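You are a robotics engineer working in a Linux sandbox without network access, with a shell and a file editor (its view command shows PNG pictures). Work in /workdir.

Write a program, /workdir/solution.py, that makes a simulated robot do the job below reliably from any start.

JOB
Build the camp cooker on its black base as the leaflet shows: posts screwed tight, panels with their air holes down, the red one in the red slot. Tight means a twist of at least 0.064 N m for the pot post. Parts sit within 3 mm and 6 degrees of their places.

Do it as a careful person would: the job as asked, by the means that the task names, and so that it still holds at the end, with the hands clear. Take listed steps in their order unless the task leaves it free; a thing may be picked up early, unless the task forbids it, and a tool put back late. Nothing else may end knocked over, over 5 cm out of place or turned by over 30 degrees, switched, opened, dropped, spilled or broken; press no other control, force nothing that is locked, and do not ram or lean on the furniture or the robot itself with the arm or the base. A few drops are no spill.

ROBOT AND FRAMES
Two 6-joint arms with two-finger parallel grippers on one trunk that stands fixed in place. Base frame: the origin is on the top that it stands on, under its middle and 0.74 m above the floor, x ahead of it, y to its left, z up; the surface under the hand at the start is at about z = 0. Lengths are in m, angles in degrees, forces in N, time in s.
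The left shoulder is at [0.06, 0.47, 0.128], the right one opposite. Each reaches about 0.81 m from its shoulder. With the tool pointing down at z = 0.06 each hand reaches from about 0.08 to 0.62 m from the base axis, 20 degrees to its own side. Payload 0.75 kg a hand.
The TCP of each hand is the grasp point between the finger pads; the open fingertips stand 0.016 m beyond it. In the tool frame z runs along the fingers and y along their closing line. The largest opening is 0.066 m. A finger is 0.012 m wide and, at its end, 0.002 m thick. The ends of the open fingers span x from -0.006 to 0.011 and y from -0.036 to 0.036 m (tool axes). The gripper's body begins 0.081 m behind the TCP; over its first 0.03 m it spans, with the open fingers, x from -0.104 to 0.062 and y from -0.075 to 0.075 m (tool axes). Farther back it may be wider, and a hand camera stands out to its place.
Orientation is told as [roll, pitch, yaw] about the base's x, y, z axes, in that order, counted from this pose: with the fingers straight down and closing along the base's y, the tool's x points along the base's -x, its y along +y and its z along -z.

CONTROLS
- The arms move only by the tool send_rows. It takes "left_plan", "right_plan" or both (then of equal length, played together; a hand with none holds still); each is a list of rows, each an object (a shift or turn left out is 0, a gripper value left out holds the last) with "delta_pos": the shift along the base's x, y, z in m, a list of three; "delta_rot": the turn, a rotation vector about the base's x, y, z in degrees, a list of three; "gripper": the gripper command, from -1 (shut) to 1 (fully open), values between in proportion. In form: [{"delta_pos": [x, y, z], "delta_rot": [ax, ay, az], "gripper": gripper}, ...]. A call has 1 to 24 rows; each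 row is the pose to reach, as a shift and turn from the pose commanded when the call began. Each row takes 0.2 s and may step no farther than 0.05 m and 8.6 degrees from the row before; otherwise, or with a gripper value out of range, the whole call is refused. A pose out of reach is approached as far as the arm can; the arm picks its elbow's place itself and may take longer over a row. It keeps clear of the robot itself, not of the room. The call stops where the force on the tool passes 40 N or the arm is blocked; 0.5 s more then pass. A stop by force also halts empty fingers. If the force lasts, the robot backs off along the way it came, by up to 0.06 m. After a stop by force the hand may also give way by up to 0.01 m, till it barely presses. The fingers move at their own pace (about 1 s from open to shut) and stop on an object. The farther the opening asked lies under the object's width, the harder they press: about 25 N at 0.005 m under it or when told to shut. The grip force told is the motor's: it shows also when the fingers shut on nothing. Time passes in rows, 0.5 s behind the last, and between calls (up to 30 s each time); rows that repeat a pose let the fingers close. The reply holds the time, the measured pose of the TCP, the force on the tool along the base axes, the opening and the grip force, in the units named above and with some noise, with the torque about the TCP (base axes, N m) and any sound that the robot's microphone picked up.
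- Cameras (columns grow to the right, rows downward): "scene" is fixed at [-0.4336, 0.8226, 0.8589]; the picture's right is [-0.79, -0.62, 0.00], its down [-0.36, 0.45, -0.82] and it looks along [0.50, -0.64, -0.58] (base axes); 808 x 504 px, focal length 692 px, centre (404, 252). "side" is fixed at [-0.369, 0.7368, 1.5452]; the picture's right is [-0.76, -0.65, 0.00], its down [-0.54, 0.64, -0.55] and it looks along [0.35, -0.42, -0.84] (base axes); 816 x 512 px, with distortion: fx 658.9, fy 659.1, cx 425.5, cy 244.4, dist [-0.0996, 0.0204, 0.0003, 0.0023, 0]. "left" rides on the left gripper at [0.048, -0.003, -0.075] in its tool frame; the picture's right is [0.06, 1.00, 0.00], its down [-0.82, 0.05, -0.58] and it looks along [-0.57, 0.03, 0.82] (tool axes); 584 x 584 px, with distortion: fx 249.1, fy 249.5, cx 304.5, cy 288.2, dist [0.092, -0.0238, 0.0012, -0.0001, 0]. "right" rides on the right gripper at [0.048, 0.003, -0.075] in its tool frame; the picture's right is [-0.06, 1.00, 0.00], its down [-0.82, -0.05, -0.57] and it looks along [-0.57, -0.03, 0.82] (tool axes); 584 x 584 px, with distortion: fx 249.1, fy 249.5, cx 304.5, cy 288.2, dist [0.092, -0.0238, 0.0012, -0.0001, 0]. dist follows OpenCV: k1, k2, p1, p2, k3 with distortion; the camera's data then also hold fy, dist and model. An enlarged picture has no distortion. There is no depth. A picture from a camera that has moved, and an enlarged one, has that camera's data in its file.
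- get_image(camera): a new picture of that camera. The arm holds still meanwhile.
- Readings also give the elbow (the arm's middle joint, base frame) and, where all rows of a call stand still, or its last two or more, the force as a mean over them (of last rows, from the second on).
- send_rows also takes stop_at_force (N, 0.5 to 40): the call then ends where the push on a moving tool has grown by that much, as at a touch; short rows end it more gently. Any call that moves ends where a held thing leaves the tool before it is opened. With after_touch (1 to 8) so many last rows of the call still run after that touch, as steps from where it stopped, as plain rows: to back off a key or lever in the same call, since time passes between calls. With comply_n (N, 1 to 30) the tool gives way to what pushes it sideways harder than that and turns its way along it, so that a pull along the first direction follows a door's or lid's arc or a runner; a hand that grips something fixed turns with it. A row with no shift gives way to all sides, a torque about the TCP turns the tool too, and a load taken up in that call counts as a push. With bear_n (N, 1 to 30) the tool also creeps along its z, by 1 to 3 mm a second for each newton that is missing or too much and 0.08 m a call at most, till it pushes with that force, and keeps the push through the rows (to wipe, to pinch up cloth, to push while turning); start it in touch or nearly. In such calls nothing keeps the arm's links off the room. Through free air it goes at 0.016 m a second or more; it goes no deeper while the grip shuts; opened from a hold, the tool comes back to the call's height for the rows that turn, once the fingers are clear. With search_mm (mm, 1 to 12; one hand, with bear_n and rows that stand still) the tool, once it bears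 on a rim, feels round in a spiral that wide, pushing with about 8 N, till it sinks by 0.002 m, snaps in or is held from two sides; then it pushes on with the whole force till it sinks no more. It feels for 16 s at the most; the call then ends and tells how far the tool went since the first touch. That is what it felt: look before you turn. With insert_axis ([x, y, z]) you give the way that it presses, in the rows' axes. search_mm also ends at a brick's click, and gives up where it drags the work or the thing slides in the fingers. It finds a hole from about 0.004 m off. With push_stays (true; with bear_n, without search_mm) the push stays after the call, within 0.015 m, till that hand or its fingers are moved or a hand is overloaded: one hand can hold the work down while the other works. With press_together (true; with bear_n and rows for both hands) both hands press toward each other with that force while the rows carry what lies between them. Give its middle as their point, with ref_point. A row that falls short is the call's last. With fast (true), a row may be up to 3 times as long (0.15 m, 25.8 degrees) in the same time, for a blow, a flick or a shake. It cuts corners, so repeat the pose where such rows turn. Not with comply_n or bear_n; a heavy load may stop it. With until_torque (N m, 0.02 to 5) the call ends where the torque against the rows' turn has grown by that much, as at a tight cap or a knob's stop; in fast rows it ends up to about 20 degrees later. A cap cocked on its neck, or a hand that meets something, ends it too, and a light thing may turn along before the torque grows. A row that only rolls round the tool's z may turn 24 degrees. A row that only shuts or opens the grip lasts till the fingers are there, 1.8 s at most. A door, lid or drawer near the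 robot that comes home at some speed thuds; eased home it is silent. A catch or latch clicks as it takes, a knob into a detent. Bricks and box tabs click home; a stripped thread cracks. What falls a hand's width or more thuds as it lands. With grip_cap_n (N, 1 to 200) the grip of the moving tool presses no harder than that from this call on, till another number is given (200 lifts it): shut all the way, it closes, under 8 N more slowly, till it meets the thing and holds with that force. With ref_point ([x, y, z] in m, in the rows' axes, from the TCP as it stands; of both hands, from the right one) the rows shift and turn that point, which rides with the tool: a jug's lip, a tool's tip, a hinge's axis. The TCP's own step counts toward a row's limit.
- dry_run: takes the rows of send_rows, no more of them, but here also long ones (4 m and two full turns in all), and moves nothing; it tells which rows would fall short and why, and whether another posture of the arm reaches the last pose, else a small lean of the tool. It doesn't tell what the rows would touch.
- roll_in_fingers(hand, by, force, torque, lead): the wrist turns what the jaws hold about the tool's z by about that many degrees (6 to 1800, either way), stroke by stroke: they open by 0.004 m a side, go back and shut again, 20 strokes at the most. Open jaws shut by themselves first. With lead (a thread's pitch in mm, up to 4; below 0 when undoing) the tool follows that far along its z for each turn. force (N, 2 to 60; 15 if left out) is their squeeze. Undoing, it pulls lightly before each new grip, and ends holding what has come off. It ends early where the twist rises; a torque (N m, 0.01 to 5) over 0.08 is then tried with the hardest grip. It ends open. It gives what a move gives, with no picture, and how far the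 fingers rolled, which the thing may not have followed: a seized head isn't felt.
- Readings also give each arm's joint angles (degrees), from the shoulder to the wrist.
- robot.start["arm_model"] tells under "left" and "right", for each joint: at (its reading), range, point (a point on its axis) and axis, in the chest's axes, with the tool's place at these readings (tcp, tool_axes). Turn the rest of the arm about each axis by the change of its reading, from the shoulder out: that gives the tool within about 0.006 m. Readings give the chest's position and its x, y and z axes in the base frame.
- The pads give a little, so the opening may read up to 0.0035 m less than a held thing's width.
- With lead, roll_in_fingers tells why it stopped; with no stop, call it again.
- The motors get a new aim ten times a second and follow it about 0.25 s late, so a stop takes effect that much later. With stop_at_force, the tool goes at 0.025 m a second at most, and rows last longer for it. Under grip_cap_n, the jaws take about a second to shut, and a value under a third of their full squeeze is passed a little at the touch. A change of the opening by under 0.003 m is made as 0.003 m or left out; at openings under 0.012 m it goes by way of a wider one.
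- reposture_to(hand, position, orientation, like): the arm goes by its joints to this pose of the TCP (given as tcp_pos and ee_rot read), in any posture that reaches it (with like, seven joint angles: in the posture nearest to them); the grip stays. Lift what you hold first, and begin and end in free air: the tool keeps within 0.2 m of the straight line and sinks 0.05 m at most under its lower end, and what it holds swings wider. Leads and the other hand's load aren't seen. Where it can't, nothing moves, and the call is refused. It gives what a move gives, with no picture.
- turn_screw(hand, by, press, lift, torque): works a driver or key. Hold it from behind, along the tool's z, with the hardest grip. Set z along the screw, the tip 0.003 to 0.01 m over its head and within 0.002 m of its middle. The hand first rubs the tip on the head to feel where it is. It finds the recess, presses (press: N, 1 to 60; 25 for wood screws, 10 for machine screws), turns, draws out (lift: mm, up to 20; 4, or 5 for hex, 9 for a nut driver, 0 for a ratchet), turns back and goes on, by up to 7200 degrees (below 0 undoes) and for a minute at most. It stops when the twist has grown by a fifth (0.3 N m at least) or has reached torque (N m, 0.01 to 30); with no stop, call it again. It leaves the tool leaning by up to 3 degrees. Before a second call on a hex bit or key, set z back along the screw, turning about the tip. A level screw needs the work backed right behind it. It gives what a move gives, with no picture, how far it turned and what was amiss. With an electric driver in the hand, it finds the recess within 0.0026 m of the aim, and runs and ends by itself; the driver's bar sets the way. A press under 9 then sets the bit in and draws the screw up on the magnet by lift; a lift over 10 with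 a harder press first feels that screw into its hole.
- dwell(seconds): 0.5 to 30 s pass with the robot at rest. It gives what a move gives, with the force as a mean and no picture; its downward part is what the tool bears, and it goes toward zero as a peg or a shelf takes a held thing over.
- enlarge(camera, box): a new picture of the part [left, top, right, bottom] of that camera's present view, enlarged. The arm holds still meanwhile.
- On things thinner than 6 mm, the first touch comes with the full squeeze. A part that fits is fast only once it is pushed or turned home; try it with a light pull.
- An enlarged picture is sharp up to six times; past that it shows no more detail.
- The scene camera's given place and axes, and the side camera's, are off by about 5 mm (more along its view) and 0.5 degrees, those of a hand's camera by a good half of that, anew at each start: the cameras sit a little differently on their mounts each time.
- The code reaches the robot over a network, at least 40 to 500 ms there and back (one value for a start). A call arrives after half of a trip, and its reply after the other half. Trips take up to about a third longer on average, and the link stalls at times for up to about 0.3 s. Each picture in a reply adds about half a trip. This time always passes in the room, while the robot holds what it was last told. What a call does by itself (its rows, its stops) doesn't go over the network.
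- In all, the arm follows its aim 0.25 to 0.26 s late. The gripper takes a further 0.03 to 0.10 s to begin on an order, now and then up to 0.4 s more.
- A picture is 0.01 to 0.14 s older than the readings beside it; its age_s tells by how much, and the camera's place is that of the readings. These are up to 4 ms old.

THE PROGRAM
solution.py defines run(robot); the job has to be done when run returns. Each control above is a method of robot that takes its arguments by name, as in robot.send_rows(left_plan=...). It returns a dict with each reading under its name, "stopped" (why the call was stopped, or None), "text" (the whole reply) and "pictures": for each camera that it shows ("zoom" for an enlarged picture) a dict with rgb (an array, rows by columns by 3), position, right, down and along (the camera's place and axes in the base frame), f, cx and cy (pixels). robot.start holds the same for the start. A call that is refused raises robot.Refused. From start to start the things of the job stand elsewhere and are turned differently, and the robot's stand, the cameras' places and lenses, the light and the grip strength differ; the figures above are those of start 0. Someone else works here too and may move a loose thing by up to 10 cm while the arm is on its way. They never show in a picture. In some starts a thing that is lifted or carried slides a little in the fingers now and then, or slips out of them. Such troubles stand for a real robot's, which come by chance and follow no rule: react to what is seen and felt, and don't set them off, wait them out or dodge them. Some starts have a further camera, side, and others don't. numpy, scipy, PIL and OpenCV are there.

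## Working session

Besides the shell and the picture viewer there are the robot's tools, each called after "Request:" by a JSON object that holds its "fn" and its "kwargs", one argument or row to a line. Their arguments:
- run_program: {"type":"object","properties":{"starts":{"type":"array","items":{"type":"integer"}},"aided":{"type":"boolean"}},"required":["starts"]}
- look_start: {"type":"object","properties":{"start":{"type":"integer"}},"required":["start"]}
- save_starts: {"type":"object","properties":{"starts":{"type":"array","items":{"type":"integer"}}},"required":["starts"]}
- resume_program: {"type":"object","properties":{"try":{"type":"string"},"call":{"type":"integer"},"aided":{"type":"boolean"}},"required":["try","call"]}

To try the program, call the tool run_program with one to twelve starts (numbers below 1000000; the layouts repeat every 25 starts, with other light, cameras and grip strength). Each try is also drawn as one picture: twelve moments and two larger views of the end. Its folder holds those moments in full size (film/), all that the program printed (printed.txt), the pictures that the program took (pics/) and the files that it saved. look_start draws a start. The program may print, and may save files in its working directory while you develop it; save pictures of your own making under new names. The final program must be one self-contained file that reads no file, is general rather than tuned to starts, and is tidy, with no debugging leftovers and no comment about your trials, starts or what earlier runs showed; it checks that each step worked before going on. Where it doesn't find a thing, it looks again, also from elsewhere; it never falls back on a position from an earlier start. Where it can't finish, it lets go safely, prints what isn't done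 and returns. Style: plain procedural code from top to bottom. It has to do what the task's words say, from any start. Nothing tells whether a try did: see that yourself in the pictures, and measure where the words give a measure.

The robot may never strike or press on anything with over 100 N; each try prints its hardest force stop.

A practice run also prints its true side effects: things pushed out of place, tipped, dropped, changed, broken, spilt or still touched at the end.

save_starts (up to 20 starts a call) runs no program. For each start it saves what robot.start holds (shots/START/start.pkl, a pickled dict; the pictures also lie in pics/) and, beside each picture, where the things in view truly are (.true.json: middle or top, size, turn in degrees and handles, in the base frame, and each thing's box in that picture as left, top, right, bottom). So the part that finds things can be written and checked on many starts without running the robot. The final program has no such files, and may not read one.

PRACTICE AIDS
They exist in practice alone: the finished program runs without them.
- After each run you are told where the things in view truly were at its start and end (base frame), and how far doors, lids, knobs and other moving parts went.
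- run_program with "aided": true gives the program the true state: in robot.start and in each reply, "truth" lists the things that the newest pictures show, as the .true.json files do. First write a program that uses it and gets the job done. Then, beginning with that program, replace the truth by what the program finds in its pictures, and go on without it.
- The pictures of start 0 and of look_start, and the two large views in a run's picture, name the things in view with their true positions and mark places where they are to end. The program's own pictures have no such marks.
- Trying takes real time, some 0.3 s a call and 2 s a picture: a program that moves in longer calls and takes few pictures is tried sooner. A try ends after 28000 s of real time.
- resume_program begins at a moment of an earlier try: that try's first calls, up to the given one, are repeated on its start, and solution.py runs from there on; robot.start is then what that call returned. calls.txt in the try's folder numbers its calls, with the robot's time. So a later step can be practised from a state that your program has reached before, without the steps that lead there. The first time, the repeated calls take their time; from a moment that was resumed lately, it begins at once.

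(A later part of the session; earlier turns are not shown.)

```bash
cd /workdir && cat src/30_see.py src/parts.py src/40_cal.py
```

```text
# ---------------------------------------------------------------- shapes
# An edge sample is a row: point (3), direction (3), and which side is brighter (+1, -1, or 0 for either).


def line(start, end, count, bright=0):
    start, end = np.array(start, float), np.array(end, float)
    points = start + (end - start) * ((np.arange(count) + 0.5) / count)[:, None]
    return np.c_[points, np.tile(unit(end - start), (count, 1)), np.full(count, bright)]


def circle(radius, z, count, centre=(0, 0), bright=0):
    a = 2 * np.pi * (np.arange(count) + 0.5) / count
    return np.c_[centre[0] + radius * np.cos(a), centre[1] + radius * np.sin(a), np.full(count, z),
                 -np.sin(a), np.cos(a), np.zeros(count), np.full(count, bright)]


def moved(pose, edges):
    return np.c_[apply(pose, edges[:, :3]), edges[:, 3:6] @ pose[:3, :3].T, edges[:, 6]]


def flanks(low, high, eye, count):
    """The two outline lines of a cone, given by (radius, z) at its ends, as seen from the eye."""
    radius_at_eye = low[0] + (high[0] - low[0]) * (eye[2] - low[1]) / (high[1] - low[1])
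    cosine = radius_at_eye / (np.hypot(eye[0], eye[1]) + 1e-9)
    if abs(cosine) >= 0.97:
        return np.zeros((0, 7))
    angles = bearing(eye) + np.array([1, -1]) * np.arccos(cosine)
    return np.concatenate([line(*[(r * np.cos(a), r * np.sin(a), z) for r, z in (low, high)], count) for a in angles])


def behind_hull(planes, points, eye):
    """Which points a convex solid hides from the eye."""
    height, rate = points @ planes[:, :3].T + planes[:, 3], (eye - points) @ planes[:, :3].T
    crossing = -height / np.where(np.abs(rate) < 1e-12, 1e-12, rate)
    enters = np.where(rate < 0, crossing, 0).max(1)
    leaves = np.where(rate >= 0, crossing, 1).min(1)
    return np.maximum(enters, 0.004) < leaves


def behind_lathe(profile, points, eye):
    """Which points a surface of revolution, given as (radius, z) corners, hides from the eye."""
    ray = eye - points
    hidden = np.zeros(len(points), bool)
    for (r0, z0), (r1, z1) in zip(profile[:-1], profile[1:]):
        if abs(z1 - z0) < 1e-9:
            t = (z0 - points[:, 2]) / (ray[:, 2] + 1e-12)
            radius = norm(points[:, :2] + t[:, None] * ray[:, :2], axis=1)
            hidden |= (t > 0.004) & (t < 1) & (radius > min(r0, r1)) & (radius < max(r0, r1))
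            continue
        slope = (r1 - r0) / (z1 - z0)
        radius, growth = r0 + slope * (points[:, 2] - z0), slope * ray[:, 2]
        a = (ray[:, :2] ** 2).sum(1) - growth ** 2 + 1e-15
        b = (points[:, :2] * ray[:, :2]).sum(1) - radius * growth
        square = b * b - a * ((points[:, :2] ** 2).sum(1) - radius ** 2)
        for side in (1, -1):
            t = (-b + side * np.sqrt(np.abs(square))) / a
            z = points[:, 2] + t * ray[:, 2]
            hidden |= (square > 1e-13) & (t > 0.004) & (t < 1) & (z > min(z0, z1)) & (z < max(z0, z1))
    return hidden


def shape(name, edges, profile=(), cones=(), hulls=(), handle=()):
    """A thing's marked edges, the cones and the round handle whose outlines show, and the solids that hide what lies behind."""
    return SimpleNamespace(name=name, edges=np.concatenate(edges), profile=np.array(profile) * MM, cones=np.array(cones) * MM,
                           hulls=[np.unique(ConvexHull(h).equations.round(7), axis=0) for h in hulls], handle=np.array(handle) * MM)


def hidden_by(thing, pose, points, eye):
    points, eye = apply(inv(pose), points), apply(inv(pose), eye)
    hidden = behind_lathe(thing.profile, points, eye)
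    for planes in thing.hulls:
        hidden |= behind_hull(planes, points, eye)
    return hidden


def own_edges(thing, eye):
    """The edge samples of a thing that show from an eye given in the thing's frame."""
    outline = [flanks(low, high, eye, max(3, int((high[1] - low[1]) / 0.003))) for low, high in thing.cones]
    for a, b in zip(thing.handle, thing.handle[1:]):
        aside = 0.003 * unit(np.cross(b - a, eye - a))
        outline += [line(a + aside, b + aside, 4), line(a - aside, b - aside, 4)]
    edges = np.concatenate([thing.edges] + outline)
    return edges[~hidden_by(thing, np.eye(4), edges[:, :3], eye)]


def finger_shape(side):
    """One finger, its pad at y = 0."""
    def at(*corners):
        return np.array(corners) * [MM, side * MM, MM]
    edges = [line(*at((7.5, 0.22, 16.63), (-1.0, 0.18, 16.59)), 10, -side),
             line(*at((8.29, 3.12, 16), (17.0, 21.3, -26.7)), 15, side),
             line(*at((-1.54, 0.18, 16.59), (-25.16, 6.82, -47.8)), 18, -side)]
    wedge = at((11.5, -1, 17.5), (-2.5, -1, 17.5), (11.5, 4, 17.5), (-2.5, 4, 17.5),
               (26, 2, -45), (-29, 2, -55), (22, 30, -42), (-29, 30, -55))
    root = at((29, 2, -45), (29, 38, -45), (36, 2, -56), (36, 38, -56), (-29, 2, -50), (-29, 38, -50),
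              (25, 2, -80), (25, 60, -80), (-29, 2, -80), (-29, 60, -80))
    return shape("finger", edges, hulls=[wedge, root])


def base_shape():
    """The base, its red slot toward -x: the bright tops of the slots, the pan's seat and the studs."""
    edges = [circle(0.03400, 0.0149, 48, bright=-1), circle(0.03685, 0.0149, 48, bright=1)]
    for k in range(6):
        slot = [line((x, -0.037, 0.022), (x, 0.037, 0.022), 14, bright)
                for x, bright in ((0.07234, -1), (0.07463, 1), (0.08139, -1), (0.08362, 1))]
        if k != 3:
            slot += [line((0.074, side * y, 0.022), (0.083, side * y, 0.022), 3, side * bright)
                     for y, bright in ((0.04057, 1), (0.04186, -1)) for side in (1, -1)]
        edges.append(moved(spin(k * 60 * DEG), np.concatenate(slot)))
    edges += [circle(0.002, 0.019, 8, spin(k * 120 * DEG)[:2, 0] * STUD_RADIUS, 1) for k in range(3)]
    return shape("base", edges)


STUD_RADIUS = 0.047
SLOT_RADIUS = 0.078
PLATE = 0.010
FINGERS = {side: finger_shape(side) for side in (1, -1)}
BASE = base_shape()

#PARTS

# ---------------------------------------------------------------- seeing


def pixels(view, points):
    """Picture coordinates of points given in the camera's frame."""
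    depth = np.maximum(points[..., 2], 1e-3)
    x, y = points[..., 0] / depth, points[..., 1] / depth
    if view.dist is not None:
        k1, k2, p1, p2, k3 = view.dist
        r = np.minimum(x * x + y * y, 3.0)
        grow = 1 + r * (k1 + r * (k2 + r * k3))
        x, y = x * grow + 2 * p1 * x * y + p2 * (r + 2 * x * x), y * grow + p1 * (r + 2 * y * y) + 2 * p2 * x * y
    return np.stack([view.fx * x + view.cx, view.fy * y + view.cy], -1)


def in_picture(view, spots, margin=4):
    return np.all((spots > margin) & (spots < np.array(view.image.shape[1::-1]) - 1 - margin), axis=-1)


def sample(image, spots, border=cv2.BORDER_CONSTANT):
    spots = np.clip(spots, -9999, 9999).astype(np.float32)
    return cv2.remap(image, spots[..., 0], spots[..., 1], cv2.INTER_LINEAR, borderMode=border)


def redness(view, points):
    colour = np.median(sample(view.image, pixels(view, apply(inv(view.camera), points))[None])[0], 0)
    return (colour[0] - colour[1]) / (colour[0] + 20)


def make_view(arm, picture):
    exact = solve_joints(arm, reported_camera(picture) @ inv(arm.mount), arm.joints, nominal=True)
    arm.joints = arm.joints if exact is None else exact
    view = SimpleNamespace(
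        arm=arm, joints=arm.joints.copy(), opening=arm.opening, slopes={},
        image=cv2.GaussianBlur(picture["rgb"].astype(np.float32), (0, 0), 0.7), dist=picture.get("dist"),
        fx=picture["f"], fy=picture.get("fy", picture["f"]), cx=picture["cx"] - 0.5, cy=picture["cy"] - 0.5)
    place_view(view)
    return view


def place_view(view):
    view.tool = true_tool(view.arm, view.joints)
    view.camera = view.tool @ true_mount(view.arm)


def look(arm, points=None, margin=12):
    """A picture from the hand's camera, enlarged round the points if they are given."""
    if points is not None:
        spots = pixels(arm.lens, apply(inv(true_tool(arm) @ true_mount(arm)), points))
        size = arm.lens.image.shape[0]
        low, high = np.clip(spots.min(0) - margin, 0, size), np.clip(spots.max(0) + margin, 0, size)
        half = max((high - low).max() / 2, size / 11)
        if half < 0.45 * size:
            centre = np.clip((low + high) / 2, half, size - half)
            box = np.r_[centre - half, centre + half].tolist()
            return make_view(arm, cell.robot.enlarge(camera=arm.hand, box=box)["pictures"]["zoom"])
    return make_view(arm, cell.robot.get_image(camera=arm.hand)["pictures"][arm.hand])


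def in_the_way(view, points, thing, pose):
    """Which world points on a thing at this pose are hidden by the fingers or by the other parts."""
    others = [(FINGERS[side], view.tool @ shift(y=side * view.opening / 2)) for side in (1, -1)]
    for part in cell.parts:
        place = pose_of(part)
        if place is not None and (part.thing is not thing or norm(place[:3, 3] - pose[:3, 3]) > 0.025):
            others.append((part.thing, place))
    hidden = np.zeros(len(points), bool)
    for other, place in others:
        hidden |= hidden_by(other, place, points, view.camera[:3, 3])
    return hidden


def pose_of(part):
    """A part's pose in the world, whether it lies loose, is held or sits on the base; None if it is not known."""
    if part.pose is None or part.carrier is None:
        return part.pose
    return (cell.base if part.carrier == "base" else true_tool(getattr(cell, part.carrier))) @ part.pose


def showing(view, thing, pose):
    """The edge samples of a thing at this pose that the view should show."""
    edges = own_edges(thing, apply(inv(pose), view.camera[:3, 3]))
    points = apply(pose, edges[:, :3])
    seen = in_picture(view, pixels(view, apply(inv(view.camera), points)))
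    if thing.name != "finger":
        seen &= ~in_the_way(view, points, thing, pose)
    return edges[seen]


def edge_spots(view, poses, edges):
    """Places and normals in the picture of edge samples, for one pose or a stack of poses."""
    to_camera = inv(view.camera) @ poses
    axes = np.swapaxes(to_camera[..., :3, :3], -1, -2)
    points = edges[:, :3] @ axes + to_camera[..., None, :3, 3]
    spots = pixels(view, points)
    along = unit(pixels(view, points + 1e-4 * edges[:, 3:6] @ axes) - spots)
    return spots, np.stack([along[..., 1], -along[..., 0]], -1)


def nearest_edges(view, spots, normals, bright, reach):
    """How far along each normal the picture has an edge; NaN where it has none."""
    steps = np.arange(-reach - 1, reach + 1.01, 0.5)
    across = spots[:, None] + steps[:, None] * normals[:, None]
    along = (normals[:, ::-1] * [-1.5, 1.5])[:, None]
    profile = sum(sample(view.image, across + k * along, cv2.BORDER_REPLICATE) for k in (-1, 0, 1)) / 3
    change, steps = profile[:, 2:] - profile[:, :-2], steps[1:-1]
    strength = np.sqrt((change ** 2).mean(2)) * (bright[:, None] * change.mean(2) >= 0)
    before, here, after = strength[:, :-2], strength[:, 1:-1], strength[:, 2:]
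    merit = ((here >= after) & (here > before) & (here > 2.5)) * np.sqrt(here) * np.exp(-1.4 * (steps[1:-1] / reach) ** 2)
    best = np.arange(len(spots)), merit.argmax(1)
    refined = 0.25 * (before[best] - after[best]) / np.minimum(before[best] - 2 * here[best] + after[best], -1e-6)
    return np.where(merit[best] > 0, steps[1:-1][best[1]] + refined, np.nan)


def fit_pose(views, thing, pose, doubt, reaches=(8, 5, 3, 2), prior=None, pivot=np.eye(4)):
    """Draws a thing's edges onto those in the views. doubt is the spread round the prior, in the pivot's axes."""
    anchor, back = (pose if prior is None else prior) @ pivot, inv(pivot)
    x, information = untwist(inv(anchor) @ pose @ pivot), np.diag(doubt ** -2.0)
    misses, expected = np.zeros(0), 0
    for reach in reaches:
        pose, matches, expected = anchor @ twist(x) @ back, [], 0
        for view in views:
            edges = showing(view, thing, pose)
            expected += len(edges)
            if len(edges):
                spots, normals = edge_spots(view, pose, edges)
                offsets = nearest_edges(view, spots, normals, edges[:, 6], reach)
                found = np.isfinite(offsets)
                matches.append((view, edges[found, :3], (spots + offsets[:, None] * normals)[found], normals[found]))
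        if sum(len(match[1]) for match in matches) < 6:
            return SimpleNamespace(pose=pose, share=0.0, count=0, covariance=np.diag(doubt ** 2))

        def errors(y):
            trial = anchor @ twist(y) @ back
            return np.concatenate([((pixels(view, apply(inv(view.camera) @ trial, points)) - goals) * normals).sum(1)
                                   for view, points, goals, normals in matches])
        misses, slopes = jacobian(errors, x)
        step = np.zeros(6)
        for scale in np.geomspace(reach, max(0.5, reach / 6), 6):
            weights = 1 / (1 + ((misses + slopes @ step) / scale) ** 2) ** 2
            information = slopes.T @ (slopes * weights[:, None]) + np.diag(doubt ** -2.0)
            step = -np.linalg.solve(information, slopes.T @ (weights * misses) + x / doubt ** 2)
        x, misses = x + step, misses + slopes @ step
    count = int((np.abs(misses) < 0.6 * reaches[-1]).sum())
    return SimpleNamespace(pose=anchor @ twist(x) @ back, share=count / expected, count=count, covariance=inv(information))


def slope_map(view, blur):
    """Per pixel, the colour slope of the channel that changes most, levelled off toward length one."""
    if blur not in view.slopes:
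        image = cv2.GaussianBlur(view.image, (0, 0), blur)
        dx, dy = cv2.Sobel(image, cv2.CV_32F, 1, 0) * blur / 8, cv2.Sobel(image, cv2.CV_32F, 0, 1) * blur / 8
        channel = (dx * dx + dy * dy).argmax(2)[..., None]
        slope = np.dstack([np.take_along_axis(d, channel, 2) for d in (dx, dy)])
        view.slopes[blur] = slope / (norm(slope, axis=2, keepdims=True) + 5)
    return view.slopes[blur]


def agreement(view, poses, edges, blur):
    """For each of a stack of poses, how well the picture's slopes cross the edges (0 to 1)."""
    spots, normals = edge_spots(view, poses, edges)
    slopes = sample(slope_map(view, blur), spots)
    crossing = (slopes * normals).sum(-1)
    either = np.abs(crossing) - np.abs((slopes * normals[..., ::-1] * [1, -1]).sum(-1))
    return np.where(edges[:, 6] == 0, either, crossing * edges[:, 6]).mean(-1)


def search_pose(views, thing, pose, span, blur=1.5, tries=2000, pivot=np.eye(4)):
    """The pose within the span, in the pivot's axes, whose edges agree best with the views."""
    shown = [(view, showing(view, thing, pose)) for view in views]
    shown = [(view, moved(inv(pivot), edges[::len(edges) // 130 + 1])) for view, edges in shown if len(edges)]
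    dice = np.random.default_rng(0)
    trials = np.r_[np.zeros((1, 6)), dice.uniform(-1, 1, (tries, 6)) * span]
    for scatter in (0.2, 0.12, 0.07, 0.04, 0.02, 0.0):
        poses = np.tile(np.eye(4), (len(trials), 1, 1))
        poses[:, :3, :3], poses[:, :3, 3] = Rotation.from_rotvec(trials[:, 3:]).as_matrix(), trials[:, :3]
        merit = sum((len(edges) * agreement(view, pose @ pivot @ poses, edges, blur) for view, edges in shown),
                    np.zeros(len(trials)))
        best = trials[np.argsort(-merit, kind="stable")[:15]]
        trials = np.r_[best, np.repeat(best, 30, 0) + dice.normal(size=(450, 6)) * span * scatter]
    return pose @ pivot @ twist(best[0]) @ inv(pivot)



def lathe(name, circles, profile, cones, handle=()):
    """A round part from its marked circles, its cross-section and the cones that show an outline, in millimetres."""
    edges = [circle(r * MM, z * MM, int(12 + r)) for r, z in circles]
    return shape(name, edges, profile, cones, handle=handle)


def ring_shape():
    edges, tabs = [circle(0.056, 0.0038, 60), circle(0.028, 0.0038, 40)], []
    for k in range(3):
        edges.append(circle(0.0037, 0.0038, 14, spin(k * 120 * DEG)[:2, 0] * STUD_RADIUS))
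        tab = [line((x, -0.01, 0.022), (x, 0.01, 0.022), 6) for x in (0.0505, 0.0531)]
        tab += [line((x, y, 0.005), (x, y, 0.021), 4) for x in (0.0505, 0.0531) for y in (-0.01, 0.01)]
        place = spin((60 + k * 120) * DEG)
        edges.append(moved(place, np.concatenate(tab)))
        tabs.append(apply(place, [(x, y, z) for x in (0.0506, 0.053) for y in (-0.0099, 0.0099) for z in (0, 0.0219)]))
    return shape("ring", edges, [(28.1, 3.7), (55.9, 3.7)], hulls=tabs)


def panel_shape(name, height, bright, half=1):
    """A panel in its xz plane, known by its shining top edge."""
    def at(*corners):
        return np.array(corners) * MM
    edges = []
    for side in (1, -1):
        edges.append(line(*at((-33, side * half, height), (33, side * half, height)), 20, -side * bright))
        for end in (1, -1):
            edges += [line(*at((33 * end, side, height), (38 * end, side, height - 5)), 4),
                      line(*at((38 * end, side, height - 5), (38 * end, side, 14)), 6)]
    edges += [line(*at((x * end, -0.7, z), (x * end, 0.7, z)), 4) for x, z in ((33, height), (38, height - 5)) for end in (1, -1)]
    corners = [(x * end, y, z) for x, z in ((38, 0), (38, height - 5), (33, height)) for end in (1, -1) for y in (1, -1)]
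    return shape(name, edges, hulls=[at(*corners) * [0.998, 0.9, 0.998]])


POST = lathe("post", [(7.35, 0), (7.35, 69.5), (1.8, 82.7)],
             [(0, 0), (7.25, 0), (7.25, 69.4), (2.9, 69.4), (2.9, 79.5), (1.7, 82.6), (0, 82.6)],
             [((7.35, 0), (7.35, 69.5)), ((3, 69.5), (3, 79.5))])
PAN = lathe("pan", [(33.6, 2.4), (33.6, 16), (32.3, 16), (32.3, 2.4)],
            [(0, 2.3), (33.5, 2.3), (33.5, 15.9), (32.4, 15.9), (32.4, 2.3)], [((33.6, 2.4), (33.6, 16))])
STOVE = lathe("stove", [(29.2, 5.5), (29.2, 25.3), (23.5, 43.8), (19.1, 39)],
              [(0, 0), (25, 0), (29.1, 5.5), (29.1, 25.3), (28, 31), (22, 41), (22.5, 43.5), (21.9, 43.5), (19.4, 38.9), (0, 38.9)],
              [((29.2, 5.5), (29.2, 25.3))])
COVER = lathe("cover", [(18.5, 1.9), (6, 1.9), (5.35, 17)],
              [(0, 0), (18.4, 0), (18.4, 1.8), (5.9, 1.8), (5.9, 16), (0, 16)], [((6, 1.9), (6, 16))])
RING = ring_shape()
TALL_PANEL = panel_shape("tall panel", 85, 1)
RED_PANEL = panel_shape("red panel", 45, 0)
POT = lathe("pot", [(41, 1), (41, 70), (39.5, 70), (39.5, 2)],
            [(0, 1.9), (40.9, 0.9), (40.9, 69.9), (39.6, 69.9), (39.6, 1.9)], [((41, 1), (41, 70))],
            [(-43, 0, 58.5), (-53, 0, 59), (-61, 0, 55), (-66, 0, 47), (-66.5, 0, 38)])
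LID = lathe("lid", [(43, 10), (8.5, 13.5), (7.8, 30)],
            [(0, 0), (38, 0), (38, 8), (42.9, 8), (42.9, 9.9), (8.4, 13.4), (8.4, 29), (0, 29)], [((8.5, 13.5), (8.5, 29))])
# ---------------------------------------------------------------- calibration


def recalibrate(arm):
    """Fits the arm's unknowns to its sightings of the base and of its own fingers; the first arm also places the base."""
    def base_at(x):
        return cell.base @ shift(*x[24:26]) @ spin(x[26]) if len(x) > 24 else cell.base

    def errors(x):
        mount, base = true_mount(arm, x[:24]), base_at(x)
        parts = [x[:24] / arm.doubt, untwist(inv(arm.mount_seen.pose) @ arm.mount @ inv(mount)) @ arm.mount_seen.weight]
        for seen in arm.sightings:
            camera = true_tool(arm, seen.joints, x[:24], seen.torques) @ mount
            miss = untwist(inv(seen.base) @ inv(camera) @ base) @ seen.weight
            parts.append(miss / (1 + miss @ miss / 60) ** 0.25 if len(arm.sightings) > 4 else miss)
        return np.concatenate(parts)
    x = np.r_[arm.unknowns, np.zeros(3 if arm.sightings and not cell.anchored else 0)]
    for _ in range(15):
        values, slopes = jacobian(errors, x)
        step = np.linalg.lstsq(slopes, values, rcond=None)[0]
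        x = x - step
        if np.abs(step).max() < 1e-4:
            break
    arm.unknowns, cell.base = x[:24], base_at(x)


def weight_of(fit, floor):
    return np.linalg.cholesky(inv(fit.covariance + np.diag(floor ** 2)))


def calibrate_mount(arm):
    """Finds how the camera sits on the hand from the fingers at two openings."""
    views = []
    for width in (0.03, WIDEST):
        set_opening(arm, width)
        set_opening(arm, width)
        view = look(arm, apply(true_tool(arm), [(0, y, z) for y in (-0.04, 0.04) for z in (-0.015, 0.03)]))
        view.camera = arm.mount
        edges = [moved(shift(y=side * width / 2), FINGERS[side].edges) for side in (1, -1)]
        views.append((view, shape("finger", edges)))
    pose, doubt = np.eye(4), spread(3, 0.25)
    for view, fingers in views:
        if view is views[0][0]:
            pose = search_pose([view], fingers, pose, spread(8, 6, 9, 0, 0, 0), blur=3)
        fit = fit_pose([view], fingers, pose, doubt, prior=np.eye(4))
        pose = fit.pose
        if fit.share > 0.6:
            arm.mount_seen = SimpleNamespace(pose=fit.pose, weight=weight_of(fit, spread(0.15, 0.02)))
    if arm.mount_seen is None:
        raise Trouble("the %s camera does not show its fingers" % arm.hand)
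    recalibrate(arm)


def top_view(view, centre, z, half, step=MM):
    """The picture as it would look from straight above on the plane at height z; rows run along x."""
    offsets = np.arange(-half, half + step / 2, step)
    x, y = np.meshgrid(centre[0] + offsets, centre[1] + offsets, indexing="ij")
    points = np.stack([x, y, np.full_like(x, z)], -1)
    return sample(view.image, pixels(view, apply(inv(view.camera), points))), points


def find_base(view):
    """The base anywhere under the camera, as this view's uncalibrated place has it; None if it is not there."""
    image, points = top_view(view, view.tool[:2, 3], MAT + 0.02, 0.3)
    ridges = cv2.morphologyEx(image.max(2), cv2.MORPH_TOPHAT, np.ones((7, 7), np.uint8))
    ridges = cv2.GaussianBlur(ridges / (ridges + 25), (0, 0), 1.5)
    candidates = []
    for angle in np.arange(-30, 30, 3) * DEG:
        pattern = np.zeros((201, 201), np.float32)
        marks = np.round(apply(spin(angle), BASE.edges[:, :3]) / MM).astype(int) + 100
        pattern[marks[:, 0], marks[:, 1]] = 1
        match = cv2.matchTemplate(ridges, cv2.GaussianBlur(pattern, (0, 0), 2.5), cv2.TM_CCOEFF)
        _, merit, _, (column, row) = cv2.minMaxLoc(match)
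        candidates.append((merit, angle, row + 100, column + 100))
    _, angle, row, column = max(candidates)
    pose = shift(*points[row, column, :2], MAT) @ spin(angle)
    pose = search_pose([view], BASE, pose, spread(8, 8, 16, 8, 8, 4), tries=6000)
    slot = line((-SLOT_RADIUS, -0.03, 0.02), (-SLOT_RADIUS, 0.03, 0.02), 20)[:, :3]
    reds = [redness(view, apply(pose @ spin(k * 60 * DEG), slot)) for k in range(6)]
    pose = pose @ spin(np.argmax(reds) * 60 * DEG)
    fit = fit_pose([view], BASE, pose, spread(10, 4), reaches=(4, 3, 2, 2))
    return fit if fit.share > 0.6 and fit.count > 150 and max(reds) > 0.25 else None


def note_sighting(view, fit):
    arm = view.arm
    arm.sightings.append(SimpleNamespace(joints=view.joints, torques=weight_torques(arm, view.joints),
                                         base=inv(view.camera) @ fit.pose, weight=weight_of(fit, spread(0.12, 0.04))))
    recalibrate(arm)
    place_view(view)


def base_outline():
    return apply(cell.base, circle(0.092, 0.02, 12)[:, :3])


def viewpoint(target, heading, distance, lean=0.0, bank=0.0):
    """A hand pose from which the target shows in the middle of the picture's free half."""
    pose = hand_pose((0, 0, 0), heading, lean, bank)
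    return shift(*(target - apply(pose, [0.048 - 0.1 * distance, 0, distance - 0.075]))) @ pose


def within_reach(arm, pose, pivot, elbow=32):
    """The pose, swung about the pivot toward the shoulder or away from it as little as the arm needs."""
    axis = np.cross([0, 0, 1], unit((pivot - arm.shoulder) * [1, 1, 0]))
    for angle in sorted(range(-50, 31, 2), key=abs):
        swung = shift(*pivot) @ frame(turn(axis * angle * DEG)) @ shift(*-pivot) @ pose
        if posture(arm, swung, elbow) is not None:
            return swung
    raise Trouble("the %s hand cannot reach %s" % (arm.hand, pivot.round(3)))


def locate_base(arm):
    """Looks for the base from above, and sets the world frame by it if that is not yet done."""
    side = np.sign(arm.shoulder[1])
    first = np.array([0.33, 0.0, MAT]) if cell.base is None else cell.base[:3, 3]
    for offset in ((0, 0), (0.03, 0.08 * side), (-0.06, 0), (0.06, 0), (0, -0.08 * side), (0, 0.18 * side)):
        target = first + np.r_[offset, 0]
        travel(arm, within_reach(arm, viewpoint(target, bearing(target - arm.shoulder), 0.32), target))
        view = look(arm)
        fit = find_base(view)
        if fit is not None:
            if cell.base is None:
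                middle = apply(fit.pose, [0, 0, 0.02])
                cell.base = shift(middle[0], middle[1], MAT) @ spin(bearing(fit.pose[:3, 0]))
            return note_sighting(view, fit)
    raise Trouble("the base was not found")


def calibrate_arm(arm):
    """Sights the base from several postures to learn where the hand really is."""
    if cell.anchored:
        arm.doubt[:6] = spread(15, 15, 4, 0.8, 0.8, 1.5)
    calibrate_mount(arm)
    locate_base(arm)
    side = np.sign(arm.shoulder[1])
    for heading, distance, lean, bank in ((0, 0.2, 10, 0), (60, 0.22, 0, 10), (120, 0.24, 0, 15), (30, 0.32, 40, 0),
                                          (-30, 0.3, 40, 0), (-60, 0.22, 5, -10), (-120, 0.24, 0, -15)):
        centre = apply(cell.base, [0, 0, 0.02])
        pose = viewpoint(centre, bearing(centre - arm.shoulder) + side * heading * DEG, distance, lean * DEG, side * bank * DEG)
        travel(arm, within_reach(arm, pose, centre))
        view = look(arm, base_outline(), margin=25 if len(arm.sightings) < 4 else 8)
        guess = search_pose([view], BASE, cell.base, spread(14, 14, 10, 3, 3, 3) / len(arm.sightings) ** 0.5, blur=2, tries=4000)
        fit = fit_pose([view], BASE, guess, spread(10, 4), reaches=(5, 3, 2, 2))
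        if fit.share > 0.6:
            note_sighting(view, fit)
    if len(arm.sightings) < 5:
        raise Trouble("the %s camera saw too little of the base" % arm.hand)
    cell.anchored = True
```

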